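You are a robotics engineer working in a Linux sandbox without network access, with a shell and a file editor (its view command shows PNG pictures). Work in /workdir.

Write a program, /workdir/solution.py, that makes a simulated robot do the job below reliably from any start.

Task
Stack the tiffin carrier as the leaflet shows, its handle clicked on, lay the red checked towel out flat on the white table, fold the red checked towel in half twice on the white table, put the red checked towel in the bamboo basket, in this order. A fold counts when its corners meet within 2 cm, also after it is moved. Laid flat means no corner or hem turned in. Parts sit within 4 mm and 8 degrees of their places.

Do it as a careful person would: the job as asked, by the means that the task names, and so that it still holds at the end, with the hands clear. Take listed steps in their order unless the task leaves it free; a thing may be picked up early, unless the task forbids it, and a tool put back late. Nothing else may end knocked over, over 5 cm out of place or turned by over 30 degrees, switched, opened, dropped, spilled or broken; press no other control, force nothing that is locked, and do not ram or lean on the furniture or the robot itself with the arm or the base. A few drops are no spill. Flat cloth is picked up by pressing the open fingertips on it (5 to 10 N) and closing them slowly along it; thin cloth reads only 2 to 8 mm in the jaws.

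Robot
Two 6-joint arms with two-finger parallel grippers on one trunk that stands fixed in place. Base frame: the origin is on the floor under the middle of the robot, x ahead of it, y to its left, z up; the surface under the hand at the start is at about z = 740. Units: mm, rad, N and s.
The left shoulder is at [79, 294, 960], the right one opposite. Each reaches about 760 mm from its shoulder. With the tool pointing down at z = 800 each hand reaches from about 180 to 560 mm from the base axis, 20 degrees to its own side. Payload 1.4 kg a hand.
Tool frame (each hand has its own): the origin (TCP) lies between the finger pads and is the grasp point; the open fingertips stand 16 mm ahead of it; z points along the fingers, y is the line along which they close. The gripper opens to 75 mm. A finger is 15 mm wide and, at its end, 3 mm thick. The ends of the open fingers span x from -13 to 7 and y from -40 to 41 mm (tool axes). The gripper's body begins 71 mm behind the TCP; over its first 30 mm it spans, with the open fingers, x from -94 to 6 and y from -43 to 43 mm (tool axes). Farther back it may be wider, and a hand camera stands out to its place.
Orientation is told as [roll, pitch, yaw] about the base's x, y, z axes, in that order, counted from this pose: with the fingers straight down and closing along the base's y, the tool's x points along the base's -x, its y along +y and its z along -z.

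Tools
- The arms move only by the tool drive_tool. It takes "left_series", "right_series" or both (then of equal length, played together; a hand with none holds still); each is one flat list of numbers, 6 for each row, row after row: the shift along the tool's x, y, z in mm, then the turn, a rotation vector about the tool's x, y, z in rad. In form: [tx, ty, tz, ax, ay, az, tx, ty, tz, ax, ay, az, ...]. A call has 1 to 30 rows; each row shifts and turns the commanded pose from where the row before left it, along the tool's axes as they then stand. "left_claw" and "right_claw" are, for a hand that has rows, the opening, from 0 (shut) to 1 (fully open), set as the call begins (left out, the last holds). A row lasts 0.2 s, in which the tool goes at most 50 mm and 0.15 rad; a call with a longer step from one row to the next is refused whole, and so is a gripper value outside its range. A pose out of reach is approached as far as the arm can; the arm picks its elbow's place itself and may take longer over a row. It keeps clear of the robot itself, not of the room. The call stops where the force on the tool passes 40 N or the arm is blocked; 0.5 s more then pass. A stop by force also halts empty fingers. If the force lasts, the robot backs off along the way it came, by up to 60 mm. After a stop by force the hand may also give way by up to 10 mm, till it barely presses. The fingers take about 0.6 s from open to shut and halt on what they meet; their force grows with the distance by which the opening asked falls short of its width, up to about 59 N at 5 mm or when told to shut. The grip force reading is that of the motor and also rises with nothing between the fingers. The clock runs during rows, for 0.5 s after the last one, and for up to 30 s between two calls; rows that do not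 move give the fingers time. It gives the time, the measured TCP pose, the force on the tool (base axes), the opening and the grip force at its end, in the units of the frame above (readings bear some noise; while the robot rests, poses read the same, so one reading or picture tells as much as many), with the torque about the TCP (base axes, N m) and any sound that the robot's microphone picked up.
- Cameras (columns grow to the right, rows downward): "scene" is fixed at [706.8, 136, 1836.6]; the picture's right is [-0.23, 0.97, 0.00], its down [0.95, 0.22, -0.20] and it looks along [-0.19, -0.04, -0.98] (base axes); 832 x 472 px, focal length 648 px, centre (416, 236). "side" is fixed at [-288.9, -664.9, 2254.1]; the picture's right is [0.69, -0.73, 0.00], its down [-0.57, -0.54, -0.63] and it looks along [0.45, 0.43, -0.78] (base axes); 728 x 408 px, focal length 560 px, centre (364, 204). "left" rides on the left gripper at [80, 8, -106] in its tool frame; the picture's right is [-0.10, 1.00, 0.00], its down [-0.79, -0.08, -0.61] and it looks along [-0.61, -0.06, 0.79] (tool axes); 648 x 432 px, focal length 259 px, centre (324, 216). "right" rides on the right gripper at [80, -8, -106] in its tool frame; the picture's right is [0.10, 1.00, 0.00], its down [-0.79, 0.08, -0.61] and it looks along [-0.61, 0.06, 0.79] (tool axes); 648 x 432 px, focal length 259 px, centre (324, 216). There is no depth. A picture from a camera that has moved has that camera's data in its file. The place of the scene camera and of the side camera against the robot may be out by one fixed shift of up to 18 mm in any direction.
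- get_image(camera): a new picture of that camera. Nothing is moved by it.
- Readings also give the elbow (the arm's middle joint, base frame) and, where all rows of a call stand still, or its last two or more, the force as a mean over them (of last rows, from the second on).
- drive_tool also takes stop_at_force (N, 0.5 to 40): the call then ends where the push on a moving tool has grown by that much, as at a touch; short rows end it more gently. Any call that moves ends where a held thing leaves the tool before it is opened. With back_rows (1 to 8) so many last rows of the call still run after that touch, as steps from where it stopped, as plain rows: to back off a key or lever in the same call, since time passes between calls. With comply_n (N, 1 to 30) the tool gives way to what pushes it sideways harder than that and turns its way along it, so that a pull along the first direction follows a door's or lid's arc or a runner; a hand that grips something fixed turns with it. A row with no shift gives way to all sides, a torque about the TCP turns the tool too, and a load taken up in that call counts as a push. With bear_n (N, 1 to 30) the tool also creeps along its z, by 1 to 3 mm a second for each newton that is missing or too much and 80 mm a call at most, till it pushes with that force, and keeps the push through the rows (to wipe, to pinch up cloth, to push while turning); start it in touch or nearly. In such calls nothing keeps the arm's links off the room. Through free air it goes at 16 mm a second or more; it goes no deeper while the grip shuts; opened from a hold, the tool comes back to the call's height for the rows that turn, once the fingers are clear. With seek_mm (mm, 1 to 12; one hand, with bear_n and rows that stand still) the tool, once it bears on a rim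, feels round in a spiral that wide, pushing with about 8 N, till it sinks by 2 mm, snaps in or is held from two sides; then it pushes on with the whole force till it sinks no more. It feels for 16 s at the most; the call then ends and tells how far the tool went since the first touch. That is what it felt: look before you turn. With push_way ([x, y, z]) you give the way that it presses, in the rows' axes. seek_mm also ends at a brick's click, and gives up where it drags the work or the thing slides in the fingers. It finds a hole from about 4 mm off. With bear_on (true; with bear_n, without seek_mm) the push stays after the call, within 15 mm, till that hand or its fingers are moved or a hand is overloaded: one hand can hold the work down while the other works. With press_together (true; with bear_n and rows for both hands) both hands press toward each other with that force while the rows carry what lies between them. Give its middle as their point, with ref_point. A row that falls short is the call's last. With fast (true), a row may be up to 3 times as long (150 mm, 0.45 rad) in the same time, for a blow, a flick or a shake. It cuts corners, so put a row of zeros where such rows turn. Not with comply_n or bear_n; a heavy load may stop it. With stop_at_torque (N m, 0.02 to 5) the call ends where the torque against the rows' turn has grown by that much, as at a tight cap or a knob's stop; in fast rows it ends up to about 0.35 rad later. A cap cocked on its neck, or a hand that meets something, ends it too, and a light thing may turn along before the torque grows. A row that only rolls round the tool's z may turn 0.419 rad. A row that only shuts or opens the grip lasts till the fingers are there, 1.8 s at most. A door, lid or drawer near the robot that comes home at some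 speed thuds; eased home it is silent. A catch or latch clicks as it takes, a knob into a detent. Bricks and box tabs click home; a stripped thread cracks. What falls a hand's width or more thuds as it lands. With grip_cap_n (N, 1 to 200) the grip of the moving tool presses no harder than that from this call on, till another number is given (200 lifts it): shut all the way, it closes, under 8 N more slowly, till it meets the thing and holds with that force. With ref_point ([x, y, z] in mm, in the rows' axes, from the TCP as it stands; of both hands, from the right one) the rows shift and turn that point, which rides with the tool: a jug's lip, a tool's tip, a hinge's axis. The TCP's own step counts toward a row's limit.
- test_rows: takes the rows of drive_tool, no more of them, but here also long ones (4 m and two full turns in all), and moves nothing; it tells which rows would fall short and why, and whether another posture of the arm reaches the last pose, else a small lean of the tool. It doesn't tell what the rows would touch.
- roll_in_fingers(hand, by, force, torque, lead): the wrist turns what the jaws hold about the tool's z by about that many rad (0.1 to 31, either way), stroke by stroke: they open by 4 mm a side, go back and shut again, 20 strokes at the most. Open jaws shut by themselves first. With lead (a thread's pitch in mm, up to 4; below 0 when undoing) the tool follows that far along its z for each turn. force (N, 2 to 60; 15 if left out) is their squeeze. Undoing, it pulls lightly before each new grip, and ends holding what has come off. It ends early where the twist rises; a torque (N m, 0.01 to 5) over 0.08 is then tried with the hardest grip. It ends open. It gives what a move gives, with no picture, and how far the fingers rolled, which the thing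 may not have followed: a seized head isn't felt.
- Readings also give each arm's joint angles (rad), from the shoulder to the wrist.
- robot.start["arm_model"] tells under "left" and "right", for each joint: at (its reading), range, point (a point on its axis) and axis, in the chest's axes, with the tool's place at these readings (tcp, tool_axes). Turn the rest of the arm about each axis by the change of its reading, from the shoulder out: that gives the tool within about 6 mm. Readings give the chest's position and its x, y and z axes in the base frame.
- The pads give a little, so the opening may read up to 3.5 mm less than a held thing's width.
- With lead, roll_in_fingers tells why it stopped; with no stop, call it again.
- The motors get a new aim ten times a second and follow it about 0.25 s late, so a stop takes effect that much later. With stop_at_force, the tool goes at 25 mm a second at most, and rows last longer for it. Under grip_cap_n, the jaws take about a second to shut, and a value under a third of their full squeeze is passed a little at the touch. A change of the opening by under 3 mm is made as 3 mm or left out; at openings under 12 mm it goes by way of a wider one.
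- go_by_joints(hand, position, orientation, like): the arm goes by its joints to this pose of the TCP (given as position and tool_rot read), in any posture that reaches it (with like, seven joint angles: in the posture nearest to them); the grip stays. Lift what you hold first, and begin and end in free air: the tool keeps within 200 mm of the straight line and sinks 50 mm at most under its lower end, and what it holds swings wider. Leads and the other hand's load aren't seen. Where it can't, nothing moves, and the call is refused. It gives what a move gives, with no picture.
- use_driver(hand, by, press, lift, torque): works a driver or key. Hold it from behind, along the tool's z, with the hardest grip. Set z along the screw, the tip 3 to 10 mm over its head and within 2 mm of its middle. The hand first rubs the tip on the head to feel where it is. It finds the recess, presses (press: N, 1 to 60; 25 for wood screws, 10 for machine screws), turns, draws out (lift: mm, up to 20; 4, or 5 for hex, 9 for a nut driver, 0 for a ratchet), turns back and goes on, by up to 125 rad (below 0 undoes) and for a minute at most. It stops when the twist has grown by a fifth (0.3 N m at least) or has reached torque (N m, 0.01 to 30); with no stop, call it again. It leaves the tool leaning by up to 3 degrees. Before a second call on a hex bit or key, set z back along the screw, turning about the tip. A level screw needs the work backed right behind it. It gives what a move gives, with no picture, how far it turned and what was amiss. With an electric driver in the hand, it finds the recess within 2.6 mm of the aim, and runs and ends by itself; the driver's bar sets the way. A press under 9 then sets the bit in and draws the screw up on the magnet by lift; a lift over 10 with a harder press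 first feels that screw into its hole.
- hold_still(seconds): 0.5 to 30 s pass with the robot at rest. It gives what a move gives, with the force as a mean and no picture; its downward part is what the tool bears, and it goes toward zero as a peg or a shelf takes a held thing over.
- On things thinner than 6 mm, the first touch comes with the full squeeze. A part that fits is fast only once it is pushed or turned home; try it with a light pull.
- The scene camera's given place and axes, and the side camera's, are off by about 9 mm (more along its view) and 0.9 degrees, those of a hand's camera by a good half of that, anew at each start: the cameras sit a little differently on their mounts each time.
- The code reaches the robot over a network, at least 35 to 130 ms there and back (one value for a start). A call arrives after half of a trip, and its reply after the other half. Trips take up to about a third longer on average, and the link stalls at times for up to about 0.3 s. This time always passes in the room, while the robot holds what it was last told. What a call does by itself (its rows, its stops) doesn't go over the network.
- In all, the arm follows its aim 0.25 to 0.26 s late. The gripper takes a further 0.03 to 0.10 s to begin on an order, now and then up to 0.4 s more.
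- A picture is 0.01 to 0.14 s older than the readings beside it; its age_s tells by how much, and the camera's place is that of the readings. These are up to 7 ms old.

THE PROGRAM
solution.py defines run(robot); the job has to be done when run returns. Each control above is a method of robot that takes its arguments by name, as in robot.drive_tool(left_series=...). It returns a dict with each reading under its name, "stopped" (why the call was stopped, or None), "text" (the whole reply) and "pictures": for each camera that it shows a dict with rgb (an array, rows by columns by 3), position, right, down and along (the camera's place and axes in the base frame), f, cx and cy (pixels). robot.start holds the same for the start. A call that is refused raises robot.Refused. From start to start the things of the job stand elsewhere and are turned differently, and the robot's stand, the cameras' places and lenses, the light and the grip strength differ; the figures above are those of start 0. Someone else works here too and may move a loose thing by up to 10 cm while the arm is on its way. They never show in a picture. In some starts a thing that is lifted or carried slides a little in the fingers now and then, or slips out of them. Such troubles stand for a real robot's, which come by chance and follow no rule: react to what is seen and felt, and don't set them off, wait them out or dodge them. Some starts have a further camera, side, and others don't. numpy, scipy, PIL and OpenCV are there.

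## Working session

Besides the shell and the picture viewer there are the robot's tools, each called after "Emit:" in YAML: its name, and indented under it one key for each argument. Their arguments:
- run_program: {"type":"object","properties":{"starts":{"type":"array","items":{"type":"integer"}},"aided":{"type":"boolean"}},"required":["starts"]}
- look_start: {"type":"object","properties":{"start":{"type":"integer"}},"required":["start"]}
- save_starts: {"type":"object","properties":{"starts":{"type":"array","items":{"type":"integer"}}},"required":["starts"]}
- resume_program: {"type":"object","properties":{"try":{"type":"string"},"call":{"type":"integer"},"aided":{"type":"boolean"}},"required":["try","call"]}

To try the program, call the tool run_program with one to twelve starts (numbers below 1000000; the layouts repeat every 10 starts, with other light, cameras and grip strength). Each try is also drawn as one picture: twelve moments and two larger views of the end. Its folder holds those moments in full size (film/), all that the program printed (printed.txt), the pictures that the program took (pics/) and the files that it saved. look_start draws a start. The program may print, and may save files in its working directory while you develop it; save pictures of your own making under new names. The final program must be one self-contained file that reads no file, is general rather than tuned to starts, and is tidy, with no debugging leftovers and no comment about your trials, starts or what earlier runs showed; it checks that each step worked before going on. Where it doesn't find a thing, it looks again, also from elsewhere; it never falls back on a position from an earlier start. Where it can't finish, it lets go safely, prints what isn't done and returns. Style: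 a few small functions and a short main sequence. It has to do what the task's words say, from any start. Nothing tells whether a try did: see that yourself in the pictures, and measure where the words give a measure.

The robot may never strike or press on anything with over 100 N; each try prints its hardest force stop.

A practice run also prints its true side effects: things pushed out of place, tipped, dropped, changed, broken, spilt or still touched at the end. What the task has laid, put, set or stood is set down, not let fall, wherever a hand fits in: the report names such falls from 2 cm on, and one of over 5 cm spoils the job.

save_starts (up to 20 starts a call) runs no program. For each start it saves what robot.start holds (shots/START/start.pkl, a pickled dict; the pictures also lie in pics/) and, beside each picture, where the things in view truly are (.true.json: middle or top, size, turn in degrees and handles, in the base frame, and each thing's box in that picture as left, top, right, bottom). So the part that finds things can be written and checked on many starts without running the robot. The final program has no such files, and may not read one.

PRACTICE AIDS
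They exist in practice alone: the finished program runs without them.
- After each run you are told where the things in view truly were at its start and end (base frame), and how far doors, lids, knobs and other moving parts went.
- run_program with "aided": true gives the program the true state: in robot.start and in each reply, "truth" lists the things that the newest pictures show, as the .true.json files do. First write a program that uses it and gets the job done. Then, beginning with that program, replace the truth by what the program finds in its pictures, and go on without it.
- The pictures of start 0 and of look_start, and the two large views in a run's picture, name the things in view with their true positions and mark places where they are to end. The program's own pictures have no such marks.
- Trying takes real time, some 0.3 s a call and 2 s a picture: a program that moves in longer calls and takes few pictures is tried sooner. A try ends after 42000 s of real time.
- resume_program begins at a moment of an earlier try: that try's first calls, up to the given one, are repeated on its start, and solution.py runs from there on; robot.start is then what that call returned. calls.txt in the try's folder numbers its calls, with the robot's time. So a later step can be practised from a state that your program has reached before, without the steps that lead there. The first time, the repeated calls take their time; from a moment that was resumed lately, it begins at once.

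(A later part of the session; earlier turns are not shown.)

View /workdir/my/a.png

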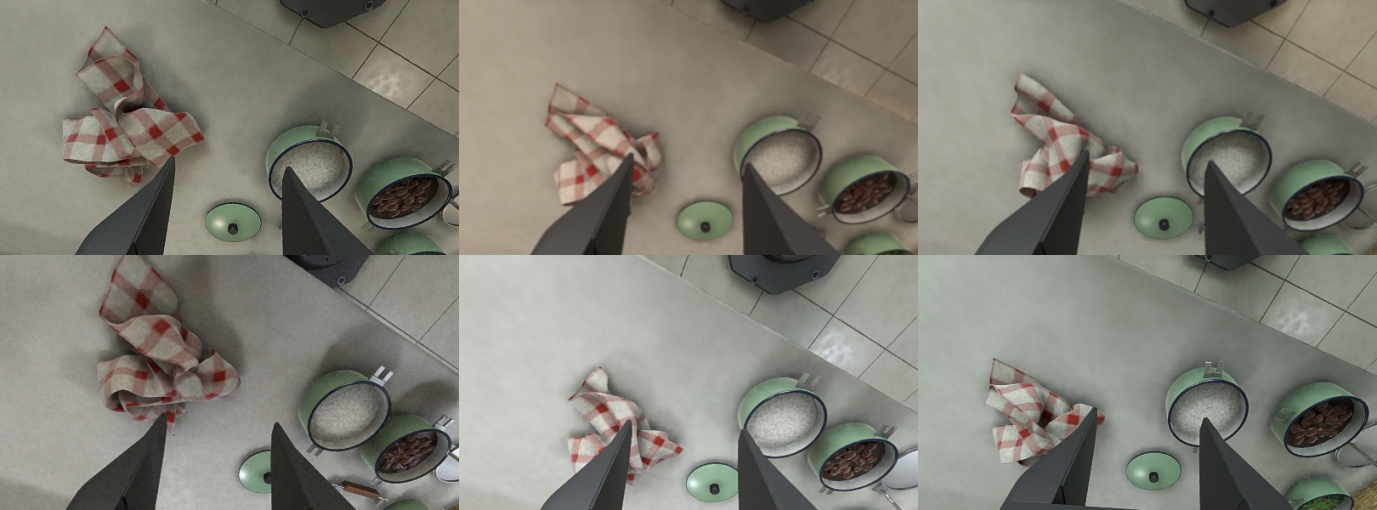

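```bash
cd /workdir && ls -la . src dev && wc -l src/*.py
```

```text
.:
total 104
drwxr-xr-x  9 agent agent  4096 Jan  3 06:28 .
drwxr-xr-x 22 root  root   4096 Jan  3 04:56 ..
drwxr-xr-x  2 agent agent  4096 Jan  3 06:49 dev
drwxr-xr-x  2 agent agent  4096 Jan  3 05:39 my
drwxr-xr-x  2 agent agent  4096 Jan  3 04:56 pics
drwxr-xr-x 40 agent agent  4096 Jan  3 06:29 runs
drwxr-xr-x 22 agent agent  4096 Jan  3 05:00 shots
-rw-r--r--  1 agent agent 63458 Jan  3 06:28 solution.py
drwxr-xr-x  2 agent agent  4096 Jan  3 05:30 src
drwxr-xr-x  3 agent agent  4096 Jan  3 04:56 start0

dev:
total 168
drwxr-xr-x 2 agent agent 4096 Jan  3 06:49 .
drwxr-xr-x 9 agent agent 4096 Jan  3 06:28 ..
-rw-r--r-- 1 agent agent 1878 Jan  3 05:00 base0.py
-rw-r--r-- 1 agent agent 4569 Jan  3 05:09 base1.py
-rwxr-xr-x 1 agent agent  177 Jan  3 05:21 build.sh
-rw-r--r-- 1 agent agent 3373 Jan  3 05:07 cal1.py
-rw-r--r-- 1 agent agent 3727 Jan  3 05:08 cal2.py
-rw-r--r-- 1 agent agent 2499 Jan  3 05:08 cal3.py
-rw-r--r-- 1 agent agent 1805 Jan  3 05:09 cal4.py
-rw-r--r-- 1 agent agent 3589 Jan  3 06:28 debug.py
-rw-r--r-- 1 agent agent 1600 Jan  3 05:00 e1.py
-rw-r--r-- 1 agent agent 1864 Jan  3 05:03 e2.py
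-rw-r--r-- 1 agent agent 1512 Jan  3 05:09 e3.py
-rw-r--r-- 1 agent agent  333 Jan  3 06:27 ed.py
-rwxr-xr-x 1 agent agent  403 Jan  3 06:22 lg.sh
-rw-r--r-- 1 agent agent 3468 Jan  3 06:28 lib.py
-rw-r--r-- 1 agent agent 1130 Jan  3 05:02 mont.py
-rw-r--r-- 1 agent agent  410 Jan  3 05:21 show.py
-rw-r--r-- 1 agent agent 1485 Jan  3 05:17 t1.py
-rw-r--r-- 1 agent agent  713 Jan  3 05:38 t10.py
-rw-r--r-- 1 agent agent 1813 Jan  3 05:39 t11.py
-rw-r--r-- 1 agent agent  720 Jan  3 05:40 t12.py
-rw-r--r-- 1 agent agent 1291 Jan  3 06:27 t13.py
-rw-r--r-- 1 agent agent 1116 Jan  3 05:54 t14.py
-rw-r--r-- 1 agent agent  763 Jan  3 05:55 t15.py
-rw-r--r-- 1 agent agent  638 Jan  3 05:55 t16.py
-rw-r--r-- 1 agent agent  815 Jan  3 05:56 t17.py
-rw-r--r-- 1 agent agent  571 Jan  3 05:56 t18.py
-rw-r--r-- 1 agent agent  986 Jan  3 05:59 t19.py
-rw-r--r-- 1 agent agent 1706 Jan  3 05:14 t2.py
-rw-r--r-- 1 agent agent 1549 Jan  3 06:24 t20.py
-rw-r--r-- 1 agent agent  688 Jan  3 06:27 t21.py
-rw-r--r-- 1 agent agent 1746 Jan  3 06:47 t22.py
-rw-r--r-- 1 agent agent 1067 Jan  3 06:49 t23.py
-rw-r--r-- 1 agent agent 3661 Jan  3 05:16 t3.py
-rw-r--r-- 1 agent agent 1155 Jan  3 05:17 t4.py
-rw-r--r-- 1 agent agent 1987 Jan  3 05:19 t5.py
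-rw-r--r-- 1 agent agent  704 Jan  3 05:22 t6.py
-rw-r--r-- 1 agent agent  586 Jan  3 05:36 t7.py
-rw-r--r-- 1 agent agent 1584 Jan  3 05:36 t8.py
-rw-r--r-- 1 agent agent 1138 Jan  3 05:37 t9.py

src:
total 84
drwxr-xr-x 2 agent agent  4096 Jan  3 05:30 .
drwxr-xr-x 9 agent agent  4096 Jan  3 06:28 ..
-rw-r--r-- 1 agent agent  2166 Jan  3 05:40 10_geometry.py
-rw-r--r-- 1 agent agent  5442 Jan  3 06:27 20_model.py
-rw-r--r-- 1 agent agent 12540 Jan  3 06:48 30_view.py
-rw-r--r-- 1 agent agent  8775 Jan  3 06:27 40_arm.py
-rw-r--r-- 1 agent agent 14867 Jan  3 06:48 50_parts.py
-rw-r--r-- 1 agent agent 15565 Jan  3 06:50 60_tiffin.py
-rw-r--r-- 1 agent agent  1442 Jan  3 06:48 90_main.py
   88 src/10_geometry.py
   97 src/20_model.py
  242 src/30_view.py
  176 src/40_arm.py
  301 src/50_parts.py
  358 src/60_tiffin.py
   40 src/90_main.py
 1302 total
```

```bash
cd /workdir && cat src/00* src/10* src/20* src/30* 2>/dev/null
```

```text
"""Stack the tiffin carrier, then spread the towel, fold it twice and put it in the basket.

Lengths are in mm, angles in rad. A pose is a 4 x 4 matrix in the base frame.
"""
import collections
import itertools

import cv2
import numpy as np
from scipy.ndimage import gaussian_filter1d
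from scipy.optimize import least_squares, minimize
from scipy.spatial.transform import Rotation

TABLE = 740.0
UP = np.array([0.0, 0.0, 1.0])
DOWN = np.diag([-1.0, 1.0, -1.0, 1.0])      # the tool pointing down and closing along y
inv, norm = np.linalg.inv, np.linalg.norm


class Trouble(Exception):
    """A step did not work."""


# ---------------------------------------------------------------- geometry

def shift(*offset):
    pose = np.eye(4)
    pose[:3, 3] = np.hstack(offset)
    return pose


def turn(axis, angle):
    i, j = {"x": (1, 2), "y": (2, 0), "z": (0, 1)}[axis]
    pose = np.eye(4)
    pose[i, i] = pose[j, j] = np.cos(angle)
    pose[j, i], pose[i, j] = np.sin(angle), -np.sin(angle)
    return pose


def step_pose(step):
    """The pose that a shift and a rotation vector lead to."""
    pose = shift(step[:3])
    pose[:3, :3] = cv2.Rodrigues(np.array(step[3:], float))[0]
    return pose


def step_between(start, end):
    change = inv(start) @ end
    return np.r_[change[:3, 3], Rotation.from_matrix(change[:3, :3]).as_rotvec()]


def apply(pose, points):
    return np.asarray(points, float) @ pose[:3, :3].T + pose[:3, 3]


def standing(xy, yaw=0.0, z=TABLE):
    return shift(xy[:2], z) @ turn("z", yaw)


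def raised(pose, height):
    return shift(0, 0, height) @ pose


def bearing(vector):
    return np.arctan2(vector[1], vector[0])


def wrapped(angle, period=2 * np.pi):
    return (angle + period / 2) % period - period / 2


def unit(vectors):
    return vectors / (norm(vectors, axis=-1, keepdims=True) + 1e-9)


def circle(count):
    angles = np.arange(count) * 2 * np.pi / count
    return np.c_[np.cos(angles), np.sin(angles), np.zeros(count)]


def grid(xs, ys, z):
    return np.stack(np.meshgrid(xs, ys, [z], indexing="ij"), -1)[:, :, 0]


def disk(size):
    return cv2.getStructuringElement(cv2.MORPH_ELLIPSE, (size, size))


# ---------------------------------------------------------------- the arms' build

UPPER_ARM, FOREARM, FOREARM_BEND = 264.0, 252.24, 0.2402
JOINT_LOW = np.array([-2.58, -1.53, 0.40, -1.535, -1.535, -2.059])
JOINT_HIGH = np.array([2.58, 2.059, 3.054, 1.535, 1.535, 2.059])
TIP = np.array([5.0, 0.0, 16.0])            # the fingertips, in the tool frame

# What separates the true pose from the reading: six joint offsets, the sag of joints 2 to 5 (rad per
# N m), and the misplacements of camera and shoulder. Typical values, and how far they may be off.
FAULTS = np.r_[np.zeros(6), 0.0007, 0.0007, 0.008, 0.005, np.zeros(6), 0, 0, 0, 0, -0.019, 0]
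FAULT_SPREAD = np.r_[0.008, 0.008, 0.008, 0.04, 0.04, 0.04, 0.0002, 0.0002, 0.002, 0.002,
                     4, 3.5, 8, 0.008, 0.008, 0.008, 10, 4, 7, 0.005, 0.005, 0.003]
PLAY = np.array([0.0014, 0.0002, 0, 0, 0.0004, 0.0005])


class Linkage:
    """The kinematics of one arm, with its faults as far as they are known."""

    def __init__(self, name):
        self.name = name
        self.side = 1 if name == "left" else -1
        self.base = np.array([60.0, 300.0 * self.side, 960.0])
        self.mount = shift(79.7, 7.4 * self.side, -106.2) @ turn("z", np.pi / 2 + 0.098 * self.side) @ turn("x", -0.6585)
        self.faults = FAULTS.copy()
        self.held, self.hold = None, np.eye(4)      # the part in the hand, and the tool's pose in its axes

    def links(self, q):
        """The frames after each joint, and last the tool's."""
        first = shift(self.base) @ turn("z", q[0])
        second = first @ shift(20, 0, 0) @ turn("y", q[1])
        third = second @ shift(0, 0, UPPER_ARM) @ turn("y", q[2] - FOREARM_BEND)
        fourth = third @ shift(0, 0, FOREARM) @ turn("y", q[3] + FOREARM_BEND - np.pi)
        fifth = fourth @ shift(0, 0, -74) @ turn("x", q[4])
        sixth = fifth @ turn("z", q[5])
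        return np.array([first, second, third, fourth, fifth, sixth, sixth @ DOWN @ shift(44, 0, 166.3)])

    def joints(self, pose):
        """The joint angles for a tool pose; an elbow angle below its range means out of reach."""
        wrist = apply(pose, [-44, 0, -166.3]) - self.base
        swing = bearing(wrist)
        m = turn("z", -swing) @ pose @ DOWN
        pitch, roll, spin = np.arctan2(m[0, 2], m[2, 2]), -np.arcsin(np.clip(m[1, 2], -1, 1)), np.arctan2(m[1, 0], m[1, 1])
        out, up = norm(wrist[:2]) + 74 * np.sin(pitch) - 20, wrist[2] + 74 * np.cos(pitch)
        bend = np.arccos(np.clip((out ** 2 + up ** 2 - UPPER_ARM ** 2 - FOREARM ** 2) / (2 * UPPER_ARM * FOREARM), -1, 1))
        shoulder = np.arctan2(out, up) - np.arctan2(FOREARM * np.sin(bend), UPPER_ARM + FOREARM * np.cos(bend))
        elbow = bend + FOREARM_BEND
        return np.array([swing, shoulder, elbow, np.pi + pitch - shoulder - elbow, roll, spin])

    def weight_torques(self, q):
        frames = self.links(q)
        at = frames[:, :3, 3]
        centres = np.array([*(at[1:4] + at[2:5]) / 2, at[4] - 60 * frames[4, :3, 2], (frames[6] @ inv(self.hold))[:3, 3]])
        weights = np.outer([12.8, 10.8, 7.8, 7.8, self.held.weight if self.held else 0], -UP)
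        axes = [frames[0, :3, 1]] * 3 + [frames[3, :3, 0]]
        return np.array([np.cross(centres[j:] - at[j + 1], weights[j:]).sum(0) @ axes[j] for j in range(4)]) / 1000

    @staticmethod
    def joint_errors(torques, faults):
        loaded_play = np.array([0, 0, 0.002, 0.003]) * np.tanh(torques / 0.05)
        return faults[:6] + np.r_[0, faults[6:10] * torques + loaded_play, 0]

    def shoulder_error(self, faults):
        return shift(self.base) @ step_pose(faults[16:]) @ shift(-self.base)

    def true_pose(self, q, torques, faults):
        return self.shoulder_error(faults) @ self.links(q + self.joint_errors(torques, faults))[-1]

    def motor_angles(self, pose):
        """What the motors must read for the tool to be truly at this pose."""
        q = self.joints(inv(self.shoulder_error(self.faults)) @ pose)
        return q - self.joint_errors(self.weight_torques(q), self.faults)

    def leeway(self, pose):
        """How far the joints stay from their ends at this pose; below 0 it is out of reach."""
        q = self.joints(inv(self.shoulder_error(self.faults)) @ pose) - self.faults[:6]
        return min((q - JOINT_LOW).min(), (JOINT_HIGH - q).min())

    def leaning(self, point, lean=0.0, spin=0.0, roll=0.0):
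        """The tool at a point, its fingers leaning away from the shoulder."""
        away = bearing(np.asarray(point) - self.base)
        return shift(point) @ turn("z", away) @ turn("y", -lean) @ turn("x", roll) @ turn("z", spin) @ DOWN

    def easy(self, point, spin=0.0, roll=0.0, least=0.0):
        """The most upright pose at a point that the arm reaches in comfort."""
        for lean in np.arange(least, 1.5, 0.05):
            pose = self.leaning(point, lean, spin, roll)
            if self.leeway(pose) > 0.1 and self.joints(pose)[2] > 0.75:
                return pose
        raise Trouble(f"a place is out of the {self.name} hand's reach")

    def eased(self, pose):
        """A pose, tipped away from the shoulder by the little that may be needed to reach it."""
        pivot = shift(pose[:3, 3]) @ turn("z", bearing(pose[:3, 3] - self.base))
        tipped = (pivot @ turn("y", -lean) @ inv(pivot) @ pose for lean in np.arange(0, 0.25, 0.04))
        return next((option for option in tipped if self.leeway(option) > 0.08), pose)


# ---------------------------------------------------------------- pictures

class View:
    """A picture from a hand's camera, placed by the arm's present calibration."""

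    def __init__(self, arm, picture, opening, play):
        self.arm, self.opening, self.tiers = arm, opening, {}
        self.focal, self.middle = picture["f"], np.array([picture["cx"], picture["cy"]]) - 0.5
        read = shift(picture["position"])
        read[:3, :3] = np.c_[picture["right"], picture["down"], picture["along"]]
        self.angles = arm.joints(read @ inv(arm.mount)) + play
        self.torques = arm.weight_torques(self.angles + arm.faults[:6])
        self.place(arm.faults)
        self.rgb = np.asarray(picture["rgb"], np.float32)
        self.clear = self.beside_gripper()
        self.rgb = self.rgb / self.table_colour()
        self.shade = np.log(self.rgb[..., :2].mean(2) + 0.06)
        soft = cv2.GaussianBlur(self.shade, (0, 0), 0.7)
        self.slope = np.dstack([cv2.Sobel(soft, -1, 1, 0), cv2.Sobel(soft, -1, 0, 1)]) / 8 * self.clear[..., None]

    def place(self, faults):
        self.tool = self.arm.true_pose(self.angles, self.torques, faults)
        self.camera = self.tool @ self.arm.mount @ step_pose(faults[10:16])
        self.eye = self.camera[:3, 3]

    def pixels(self, points):
        local = (points - self.eye) @ self.camera[:3, :3]
        return self.middle + self.focal * local[..., :2] / np.maximum(local[..., 2:], 1.0)

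    def rays(self, pixels):
        slopes = (np.asarray(pixels, float) - self.middle) / self.focal
        return slopes @ self.camera[:3, :2].T + self.camera[:3, 2]

    def on_level(self, pixels, z):
        rays = self.rays(pixels)
        return self.eye + rays * (z - self.eye[2]) / np.minimum(rays[..., 2:], -1e-3)

    def sample(self, layer, points):
        """A layer of the picture at points in space; 0 where they are out of view."""
        where = np.clip(self.pixels(points), -9, 9999).astype(np.float32)
        count = where.size // 2
        values = cv2.remap(layer, np.resize(where, (count // 256 + 1, 256, 2)), None, cv2.INTER_LINEAR)
        return values.reshape(-1, *layer.shape[2:])[:count].reshape(where.shape[:-1] + layer.shape[2:])

    def sees(self, points):
        return self.sample(self.clear, points) > 0.99

    def beside_gripper(self):
        """1 where the gripper does not cover the picture."""
        finger = np.array([[7, 0, 16], [7, 2, 16], [-13, 0, 2], [-13, 3, 2], [8, 16, -38],
                           [10, 0, -62], [10, 23, -62], [-60, 0, -72], [-60, 23, -72]])
        finger = finger + [0, self.opening / 2, 0]
        rack = list(itertools.product((8, -90), (-23, 23), (-59, -150)))
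        rail = list(itertools.product((0, -90), (-48, 48), (-66, -150)))
        covered = np.zeros(self.rgb.shape[:2], np.uint8)
        for part in (finger, finger * [1, -1, 1], rack, rail):
            cv2.fillConvexPoly(covered, cv2.convexHull(self.pixels(apply(self.tool, part)).astype(np.int32)), 1)
        return 1 - cv2.dilate(covered, disk(9)).astype(np.float32)

    def blank(self, points):
        """Disregard the part of the picture that a held thing with these outer points covers."""
        cv2.fillConvexPoly(self.clear, cv2.convexHull(self.pixels(points).astype(np.int32)), 0)
        self.slope *= self.clear[..., None]

    def table_colour(self):
        points = grid(np.arange(340, 720, 6), np.arange(-600, 700, 6), TABLE)
        colours = self.sample(self.rgb, points)[self.sees(points)]
        if len(colours) < 200:
            colours = self.rgb[self.clear > 0][::20]
        colours = colours[colours.sum(1) >= np.percentile(colours.sum(1), 30)] + 1
        tints = np.log(colours[:, [0, 2]] / colours[:, [1]])
        tint = np.median(tints, 0)
        for width in (0.1, 0.05, 0.03):
            weights = np.exp(-((tints - tint) ** 2).sum(1) / (2 * width ** 2)) + 1e-9
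            tint = weights @ tints / weights.sum()
        return (weights @ colours / weights.sum()).astype(np.float32)

    def blobs(self, weights):
        """The outlines, where the gripper does not hide them, of the patches whose weighted colour exceeds 1."""
        mask = (cv2.GaussianBlur(self.rgb @ np.float32(weights), (0, 0), 0.7) > 1) & (self.clear > 0)
        free = cv2.erode(self.clear, disk(5), borderValue=0) > 0
        contours = cv2.findContours(mask.astype(np.uint8), cv2.RETR_EXTERNAL, cv2.CHAIN_APPROX_NONE)[0]
        outlines = [c[:, 0][free[c[:, 0, 1], c[:, 0, 0]]] for c in contours if len(c) > 30]
        return [outline.astype(float) for outline in outlines if len(outline) > 30]

    def edge_strength(self, points, tangents):
        """From 0 to 1, how clearly an edge runs along each tangent."""
        along = unit(self.pixels(points + tangents) - self.pixels(points))
        slope = self.sample(self.slope, points)
        across = abs(slope[..., 0] * along[..., 1] - slope[..., 1] * along[..., 0])
        excess = np.maximum(across - 1.5 * abs((slope * along).sum(-1)), 0)
        return excess / (excess + 0.04)


def fingertip_pixels(views):
    """Where the open fingertips stand in the picture: the peaks of what is dark in every view."""
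    view = views[0]
    shade = np.percentile([v.rgb.mean(2) for v in views], 70, axis=0)
    found = []
    for side in (-1, 1):
        tip = np.array([5.2, side * (view.opening / 2 + 2), 16])
        column, row = view.pixels(apply(view.tool, tip)).astype(int) - 30
        patch = shade[row:row + 90, column:column + 61]
        dark = patch < (np.percentile(patch, 8) + np.median(patch[:30])) / 2
        _, labels, stats, _ = cv2.connectedComponentsWithStats(dark.astype(np.uint8))
        rows, columns = np.nonzero(labels == 1 + stats[1:, cv2.CC_STAT_AREA].argmax())
        if rows.min() > 0:
            found.append((tip, np.array([column + columns[rows < rows.min() + 3].mean(), row + rows.min() - 0.5])))
    return found


# ---------------------------------------------------------------- tier rims, and calibration by them

RIM_RADIUS, RIM_BEAD, RIM_HEIGHT = 53.0, 1.15, 49.5
TIERS = ("rice tier", "rendang tier", "green bean tier")


def rim_edge(view, rim, radii, count):
    """For each spoke and radius, how much a dark blue bead seems to end there."""
    spokes = circle(count)[:, None]
    inner, outer = (rim[..., None, None, :3, 3] + ((radii + d)[:, None] * spokes) @ rim[..., None, :3, :3].swapaxes(-1, -2)
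                    for d in (-2.0, 2.0))
    colour = view.sample(view.rgb, inner)
    blue = (colour[..., 2] - colour[..., :2].max(-1)) / (colour.mean(-1) + 0.1)
    rise = view.sample(view.shade, outer) - view.sample(view.shade, inner)
    return np.clip(rise / 0.5, 0, 1) * np.clip(0.4 + 6 * blue, 0, 1) * view.sees(inner) * view.sees(outer)


def trace_rim(view, rim, slack=6.0):
    """Pixels on the outer edge of a rim that lies near the given pose."""
    radii, spokes = np.arange(40, 70, 0.25), circle(90)
    edge = cv2.GaussianBlur(rim_edge(view, rim, radii, 90).astype(np.float32), (9, 1), 0)
    x, y = spokes[:, :2].T
    waves = np.c_[np.ones(90), x, y, x * x - y * y, 2 * x * y]
    fit = np.full(90, RIM_RADIUS + RIM_BEAD)
    for width in (slack, 3.0, 2.0):
        best = (edge * np.exp(-0.5 * ((radii - fit[:, None]) / width) ** 2)).argmax(1)
        good = edge[np.arange(90), best] > 0.25
        if good.sum() < 20:
            return np.zeros((0, 2))
        fit = waves @ least_squares(lambda w: np.r_[(waves @ w - radii[best])[good], w[3:] / 2],
                                    [fit.mean(), 0, 0, 0, 0], loss="cauchy").x
    light = np.exp(view.sample(view.shade, apply(rim, spokes[:, None] * radii[:, None])))
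    slope = np.maximum(np.gradient(light, axis=1), 0) ** 2 * (abs(radii - fit[:, None]) < 2.5) + 1e-12
    exact = slope @ radii / slope.sum(1)
    good &= abs(radii[best] - fit) < 1.5
    return view.pixels(apply(rim, spokes * exact[:, None]))[good]


def rim_misfit(view, pixels, centre, normal=UP):
    """By how many pixels the sight lines miss grazing the bead of a rim."""
    rays = unit(view.rays(pixels))
    distance = (centre - view.eye) @ normal / (rays @ normal)
    spokes = unit(view.eye + distance[:, None] * rays - centre)
    outward = unit(np.cross(rays, np.cross(normal, spokes)))
    return (((view.eye - centre - RIM_RADIUS * spokes) * outward).sum(1) - RIM_BEAD) * view.focal / distance


def rim_centre(view, pixels, z):
    """The centre of the level rim through these pixels."""
    points = view.on_level(pixels, z)
    centre = np.r_[np.linalg.lstsq(np.c_[2 * points[:, :2], np.ones(len(points))], (points[:, :2] ** 2).sum(1), rcond=None)[0][:2], z]
    misfit = rim_misfit(view, pixels, centre)
    change = np.array([rim_misfit(view, pixels, centre + d) - misfit for d in np.eye(3)[:2]]).T
    return centre - np.r_[np.linalg.lstsq(change, misfit, rcond=None)[0], 0]


def filling(view, centre):
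    """Which tier has its rim here, by the colour of the food; None if it is no tier."""
    points = centre + (circle(24)[:, None] * np.arange(6, 34, 3)[:, None]).reshape(-1, 3) - 10 * UP
    colours = view.sample(view.rgb, points)[view.sees(points)]
    if len(colours) < 60:
        return None
    red, green, blue = np.median(colours, 0)
    if red > 1.25 * green and red < 0.85:
        return "rendang tier"
    if green > 1.6 * blue and green > 1.05 * red:
        return "green bean tier"
    if green > 0.55 and max(red, green, blue) < 1.12 * min(red, green, blue):
        return "rice tier"
    return None


def find_tiers(view):
    """The tiers that stand on the table in this view, each with the pixels of its rim."""
    points = grid(np.arange(200, 760, 2.0), np.arange(-320, 560, 2.0), TABLE + RIM_HEIGHT)
    colour, shade = view.sample(view.rgb, points), view.sample(view.shade, points)
    seen = cv2.erode(view.sees(points).astype(np.uint8), disk(5))
    blue = (colour[..., 2] - colour[..., :2].max(-1)) / (colour.mean(-1) + 0.1)
    bead = np.clip((cv2.dilate(shade, disk(5)) - shade) / 0.5, 0, 1) * np.clip(8 * blue, 0, 1) * seen
    bead = cv2.dilate(bead.astype(np.float32), disk(3))
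    reach = 2 * np.hypot(*np.mgrid[-30:31, -30:31])
    rings = [(abs(reach - radius) < 1).astype(np.float32) for radius in range(47, 58, 2)]
    votes = np.max([cv2.filter2D(bead, -1, ring / ring.sum()) for ring in rings], 0)
    found = {}
    for _ in range(5):
        _, best, _, (column, row) = cv2.minMaxLoc(votes)
        cv2.circle(votes, (column, row), 35, 0, -1)
        name = filling(view, points[row, column])
        if best > 0.25 and name and name not in found:
            pixels = trace_rim(view, shift(points[row, column]))
            if len(pixels) >= 40:
                found[name] = pixels
    return found


def calibrate(arms, sightings, fingertips):
    """Fit the arms' faults so that each rim has its true size and one place in all pictures.

    A sighting is a view with, for each rim in it, a name, its height and its pixels.
    """
    def misfits(values):
        faults = dict(zip(arms, FAULTS + FAULT_SPREAD * values.reshape(len(arms), -1)))
        result, centres = [values], {}
        for view, rims in sightings:
            view.place(faults.get(view.arm, view.arm.faults))
            for name, height, pixels in rims:
                centre = rim_centre(view, pixels, height)
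                result.append(softened(rim_misfit(view, pixels, centre)[:, None], 0.6) * 0.7)
                centres.setdefault(name, []).append(centre[:2])
        for places in centres.values():
            gaps = np.array([a - b for a, b in itertools.combinations(places, 2)]).reshape(-1, 2)
            result.append(softened(gaps, tolerance) * 2 / np.sqrt(len(places)))
        for view, tips in fingertips:
            view.place(faults.get(view.arm, view.arm.faults))
            result += [softened(np.array([view.pixels(apply(view.tool, tip)) - pixel]), 3.0) for tip, pixel in tips]
        return np.concatenate(result)

    values = np.concatenate([(arm.faults - FAULTS) / FAULT_SPREAD for arm in arms])
    for tolerance in (2.0,) if values.any() else (20.0, 2.0):
        values = least_squares(misfits, values, ftol=1e-3, max_nfev=12).x
    for arm, scaled in zip(arms, values.reshape(len(arms), -1)):
        arm.faults = FAULTS + FAULT_SPREAD * scaled
    misfits(values)


def softened(vectors, scale):
    """Residuals shortened so that outliers count for little."""
    size = norm(vectors, axis=1, keepdims=True) / scale + 1e-6
    return (vectors * np.sqrt(np.log1p(size ** 2)) / size).ravel()
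```

```bash
cd /workdir && cat src/40* src/90* dev/debug.py dev/build.sh
```

```text
# ---------------------------------------------------------------- moving

class Arm(Linkage):
    """One arm of the robot. All poses given to it and told by it are true ones."""

    def __init__(self, rig, name):
        super().__init__(name)
        self.rig = rig
        self.play = np.zeros(6)
        self.angles = self.joints(self.read_pose())
        self.mount[:3, 3] = apply(inv(self.read_pose()), rig.readings["pictures"][name]["position"])
        self.boxes = np.array([[[-40, -34, -62], [10, 34, -28]],                                    # roots of the fingers
                               [[-94, -48, -130], [10, 48, -62]],                                   # gripper body
                               [[-110, -65, -280], [20, 65, -130]],                                 # wrist
                               [[0, -14, -150], [80, 14, -105]],                                    # camera stalk
                               [[66, 8 * self.side - 17, -132], [104, 8 * self.side + 17, -92]]])   # camera

    def reading(self, what):
        return self.rig.readings[f"{self.name}_{what}"]

    def read_pose(self):
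        roll, pitch, yaw = self.reading("tool_rot")
        return shift(self.reading("position")) @ turn("z", yaw) @ turn("y", pitch) @ turn("x", roll) @ DOWN

    def follow(self):
        angles = self.joints(self.read_pose())
        self.play = np.clip(self.play - (angles - self.angles), -PLAY, PLAY)
        self.angles = angles

    @property
    def pose(self):
        return self.true_pose(self.angles + self.play, self.weight_torques(self.angles + self.faults[:6]), self.faults)

    @property
    def opening(self):
        return self.reading("opening")

    def line(self, start, end, pace=40.0, count=0):
        """Poses along the straight way; a wide turn goes round the side that the wrist allows."""
        yaw = (self.joints(end) - self.joints(start))[[0, 5]].sum()
        yaw += wrapped(bearing((end @ inv(start))[:2, :2].ravel() @ [[1, 0], [0, -1], [0, 1], [1, 0]]) - yaw)
        rest = step_between(start, turn("z", -yaw) @ end)[3:]
        way = end[:3, 3] - start[:3, 3]
        count = max(count, 1 + int(norm(way) / pace), 1 + int((abs(yaw) + norm(rest)) / 0.135))
        poses = []
        for part in np.arange(1, count + 1) / count:
            pose = turn("z", yaw * part) @ start @ step_pose(np.r_[0, 0, 0, rest * part])
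            pose[:3, 3] = start[:3, 3] + way * part
            poses.append(pose)
        return poses

    def sweep(self, start, end, pace=45.0):
        """Poses along the way on which all joints turn evenly."""
        error = self.shoulder_error(self.faults)
        first, last = (self.joints(inv(error) @ pose) for pose in (start, end))
        poses = [error @ self.links(q)[-1] for q in np.linspace(first, last, 9)]
        steps = np.array([step_between(a, b) for a, b in zip(poses, poses[1:])])
        count = 1 + int(8 * max(norm(steps[:, :3], axis=1).max() / pace, norm(steps[:, 3:], axis=1).max() / 0.135))
        return [error @ self.links(q)[-1] for q in np.linspace(first, last, count + 1)[1:]]

    def through(self, poses, pace=40.0):
        return [pose for start, end in zip(poses, poses[1:]) for pose in self.line(start, end, pace)]

    def rows(self, path):
        poses = [self.read_pose()] + [self.links(self.motor_angles(pose) - self.play)[-1] for pose in path]
        return [step_between(start, end) for start, end in zip(poses, poses[1:])]

    def clearance(self, pose, obstacles):
        """The gap between the hand, fingertips aside, and the obstacles or the table."""
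        middles, halves = self.boxes.mean(1), np.diff(self.boxes, axis=1)[:, 0] / 2
        gaps = np.maximum(abs(apply(inv(pose), obstacles)[:, None] - middles) - halves, 0)
        lowest = apply(pose, middles)[:, 2] - halves @ abs(pose[2, :3])
        return min(norm(gaps, axis=-1).min(initial=999), lowest.min() - TABLE + 12)

    def run(self, path, claw=None, still=0, **options):
        return self.rig.drive({self: path}, claw, still, **options)

    def move(self, pose, pace=40.0, within=None, **options):
        """Go straight to a pose; with `within`, correct the soft joints' error down to that many mm."""
        self.run(self.line(self.pose, pose, pace), **options)
        if within:
            self.settle(pose, within)

    def settle(self, pose, within):
        for attempt in range(8):
            error = step_between(self.pose, pose)
            if norm(error[:3]) < within and norm(error[3:]) * 100 < within:
                return
            if attempt > 4 and norm(error[:3]) > 5:
                raise Trouble(f"the {self.name} hand is blocked")
            self.run(self.line(self.pose, self.pose @ step_pose(error * (0.9 if attempt < 2 else 0.6))))

    def grip(self, opening, still=3, **options):
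        return self.run([], opening, still, **options)

    def press(self, force, still=12):
        """Push straight down with this force."""
        self.run([], still=still, bear_n=force, push_way=(-self.pose[2, :3]).tolist())

    def look(self):
        picture = self.rig.robot.get_image(camera=self.name)["pictures"][self.name]
        return View(self, picture, self.opening, self.play)


class Rig:
    """The robot with its two arms."""

    def __init__(self, robot):
        self.robot, self.readings, self.heard = robot, robot.start, ""
        self.left, self.right = self.arms = Arm(self, "left"), Arm(self, "right")

    def drive(self, paths, claw=None, still=0, **options):
        """Play paths of equal length, one for each arm named; True at a touch. `claw` is an opening in mm."""
        if any(arm.leeway(pose) < -0.03 for arm, path in paths.items() for pose in path):
            raise Trouble("a move is out of reach")
        rows = {arm: arm.rows(path) + [np.zeros(6)] * still for arm, path in paths.items()}
        for first in range(0, max(map(len, rows.values())), 30):
            for arm in rows:
                options[f"{arm.name}_series"] = np.ravel(rows[arm][first:first + 30]).tolist()
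                if claw is not None:
                    options[f"{arm.name}_claw"] = claw / 75
            self.readings = self.robot.drive_tool(**options)
            self.heard += str(self.readings.get("heard", ""))
            for arm in self.arms:
                arm.follow()
            if self.readings["stopped"] and "stop_at_force" in options:
                return True
            if self.readings["stopped"]:
                raise Trouble(self.readings["stopped"])
        return False


def is_free(arm, path, obstacles, gap=8.0):
    return all(arm.leeway(pose) > 0.02 and arm.clearance(pose, obstacles) > gap for pose in path)


def route(arm, start, end, obstacles, load=()):
    """A way on which the hand, its fingertips and the points of its load pass above the obstacles."""
    points = np.vstack([TIP + [0, -25, 0], TIP, TIP + [0, 25, 0], *load])

    def passes(pose):
        offsets = apply(pose, points)[:, None] - obstacles
        return not ((norm(offsets[..., :2], axis=-1) < 22) & (offsets[..., 2] < 6)).any()

    def lifted(pose, height, inward):
        if height <= pose[2, 3] and not inward:
            return pose
        return arm.eased(shift(unit((arm.base - pose[:3, 3])[:2]) * inward, max(0, height - pose[2, 3])) @ pose)

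    gap = min(10, arm.clearance(start, obstacles) - 1, arm.clearance(end, obstacles) - 1)
    detours = sorted(itertools.product((0, 110, 170, 215, 250, 275), (0, 40, 90, 150), (0, 40, 90, 150)), key=sum)
    for connect, (height, first, second) in itertools.product((arm.line, arm.sweep), detours):
        up, down = lifted(start, TABLE + height, first), lifted(end, TABLE + height, second)
        if is_free(arm, (up, down), obstacles, gap):
            fine, path = (arm.line(start, up, pace) * (up is not start) + connect(up, down, pace)
                          + arm.line(down, end, pace) * (down is not end) for pace in (15, 30 if len(load) else 45))
            if is_free(arm, fine, obstacles, gap) and all(map(passes, fine[1:-2])):
                return path
    return None


def travel(arm, pose, obstacles, claw=None, within=None):
    path = route(arm, arm.pose, pose, obstacles, apply(inv(arm.hold), arm.held.body) if arm.held else ())
    if path is None:
        raise Trouble(f"the {arm.name} hand finds no free way")
    arm.run(path, claw)
    if within:
        arm.settle(pose, within)


def rise(arm, height):
    """Go straight up to a height over the table, or as far as the arm reaches."""
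    poses = (arm.eased(raised(arm.pose, lift)) for lift in np.arange(20, TABLE + height + 20 - arm.pose[2, 3], 20))
    arm.run(arm.through([arm.pose, *itertools.takewhile(lambda pose: arm.leeway(pose) > 0.03, poses)]))


# ---------------------------------------------------------------- the job

def let_go(scene, arm):
    """Put back what the hand holds, open it and lift it clear."""
    part = arm.held
    try:
        if part and arm.opening > 0.8 and (arm.pose @ inv(arm.hold))[2, 3] > part.pose[2, 3] + 5:
            if in_frame(scene, arm.pose @ inv(arm.hold)):
                rise(arm, ROD_HEIGHT + 10 + arm.hold[2, 3] - part.body[:, 2].min())
            travel(arm, raised(part.pose, 60) @ arm.hold, scene.obstacles(part))
            set_down(arm, part.pose)
    except Trouble:
        lowest = apply(arm.pose @ inv(arm.hold), part.body)[:, 2].min()
        arm.move(raised(arm.pose, TABLE - lowest), pace=10, stop_at_force=16)
    if arm.held or arm.opening < 10:
        release(arm, np.zeros(3))
    rise(arm, 240)


def persist(scene, step, *arguments, tries=5):
    """Do a step; after a mishap, let go, look over the table anew and try again."""
    for remaining in reversed(range(tries)):
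        try:
            return step(scene, *arguments)
        except (Trouble, scene.rig.robot.Refused) as trouble:
            note('TROUBLE', trouble)
            for arm in scene.rig.arms:
                let_go(scene, arm)
            if not remaining:
                raise
            survey(scene)


def run(robot):
    scene = Scene(Rig(robot))
    survey(scene)
    persist(scene, stack_carrier, tries=6)
    keep_state(scene)  # DEBUG




# ==== development only ====
import pickle as _pk, time as _time, traceback as _tb, os as _os, re as _re
np.set_printoptions(precision=1, suppress=True, linewidth=200)
def _fmt(x):
    if isinstance(x, np.ndarray) and x.shape == (4, 4):
        R = x[:3, :3] if x[2, 2] > 0 else x[:3, :3] @ DOWN[:3, :3]
        return '<%.1f %.1f %.1f | y%.1f p%.1f r%.1f>' % (*x[:3, 3], *Rotation.from_matrix(R).as_euler('ZYX', degrees=True))
    if isinstance(x, (float, np.floating)): return '%.2f' % x
    if isinstance(x, np.ndarray): return str(np.round(x, 1).tolist()).replace(' ', '')
    if isinstance(x, (list, tuple)): return '(' + ' '.join(map(_fmt, x)) + ')'
    return str(x)
def note(*a):
    with open('log.txt', 'a') as f: print(*map(_fmt, a), file=f)
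class _Spy:
    def __init__(s, robot):
        s.r = robot; s.start = robot.start; s.Refused = robot.Refused; s.n = 0; s.seen = {}; s.truth = {}; s.tell(robot.start)
    def tell(s, r):
        for t in r.get('truth', []):
            s.truth[t['name']] = t
            if not _re.search('tier|tiffin|towel|basket', t['name']): continue
            d = (t.get('centre'), t.get('yaw'), t.get('tilt')) if 'own_corners' not in t else (np.array(t['own_corners']).astype(int).tolist(), t['lies_open'], t['top_z'])
            if d[0] and s.seen.get(t['name']) != d: s.seen[t['name']] = d; note('      TRUE', t['name'], str(d).replace('.0', '').replace(' ', ''))
    def get_image(s, **k):
        r = s.r.get_image(**k); s.n += 1; s.last = r; s.tell(r); return r
    def drive_tool(s, **k):
        r = s.r.drive_tool(**k); s.n += 1
        for h in ('left', 'right'):
            if h + '_series' in k:
                _rig.readings = r; a = getattr(_rig, h); a.follow()
                note('   .', s.n, h[0], 't%.0f' % r['clock'], 'n%d' % (len(k[h + '_series']) // 6), a.pose @ shift(TIP), 'F', np.array(r[h + '_contact_force']), 'op', r[h + '_opening'], *[f'{a}={b}' for a, b in k.items() if 'series' not in a and 'claw' not in a])
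        extra = {a: b for a, b in r.items() if b and not _re.match(r'(left|right)_|chest|clock|text|pictures|truth|stops so far|.*joints allow', a)}
        if extra: note('   !!', s.n, str(extra)[:330])
        s.tell(r); return r
    def __getattr__(s, a):
        s.n += 1; return getattr(s.r, a)
_init = Rig.__init__
def _init2(self, robot):
    global _rig
    _rig = self; _init(self, robot)
Rig.__init__ = _init2
_look = Arm.look
def _look2(self):
    v = _look(self); r = self.rig.robot; v.n = r.n; _os.makedirs('v', exist_ok=True)
    P = dict(r.last['pictures'][self.name]); P['rgb'] = cv2.imencode('.png', P['rgb'])[1]
    _pk.dump((self.name, P, self.opening, self.play, self.faults, dict(r.truth, mount=self.mount)), open('v/%03d.pkl' % r.n, 'wb')); note('   look', r.n, self.name); return v
Arm.look = _look2
_cal = calibrate
def calibrate(arms, *a):
    t = _time.time(); _cal(arms, *a)
    for arm in arms: note('   cal', arm.name, np.degrees(arm.faults[:6]), arm.faults[10:13], arm.faults[16:19], '%.1fs' % (_time.time() - t), ''.join(str(len(d)) for v, d in a[0] if v.arm is arm))
_run = run
def run(robot):
    t = _time.time()
    try: _run(_Spy(robot))
    except Exception: note(_tb.format_exc()); print(_tb.format_exc()[-200:])
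    note('real', _time.time() - t)
def keep_state(scene):
    note('STATE', scene.rig.robot.n)
    _pk.dump(dict(faults=[a.faults for a in scene.rig.arms], mounts=[a.mount for a in scene.rig.arms], frame=scene.frame, edge=scene.edge, n=scene.rig.robot.n, truth=scene.rig.robot.truth, pos=scene.rig.readings['left_position']), open('state.pkl', 'wb'))
#!/bin/bash
# build.sh [extra dev files placed before debug.py]
cd /workdir; cat src/*.py "$@" dev/debug.py > solution.py; python3 -m py_compile solution.py; rm -rf __pycache__
```

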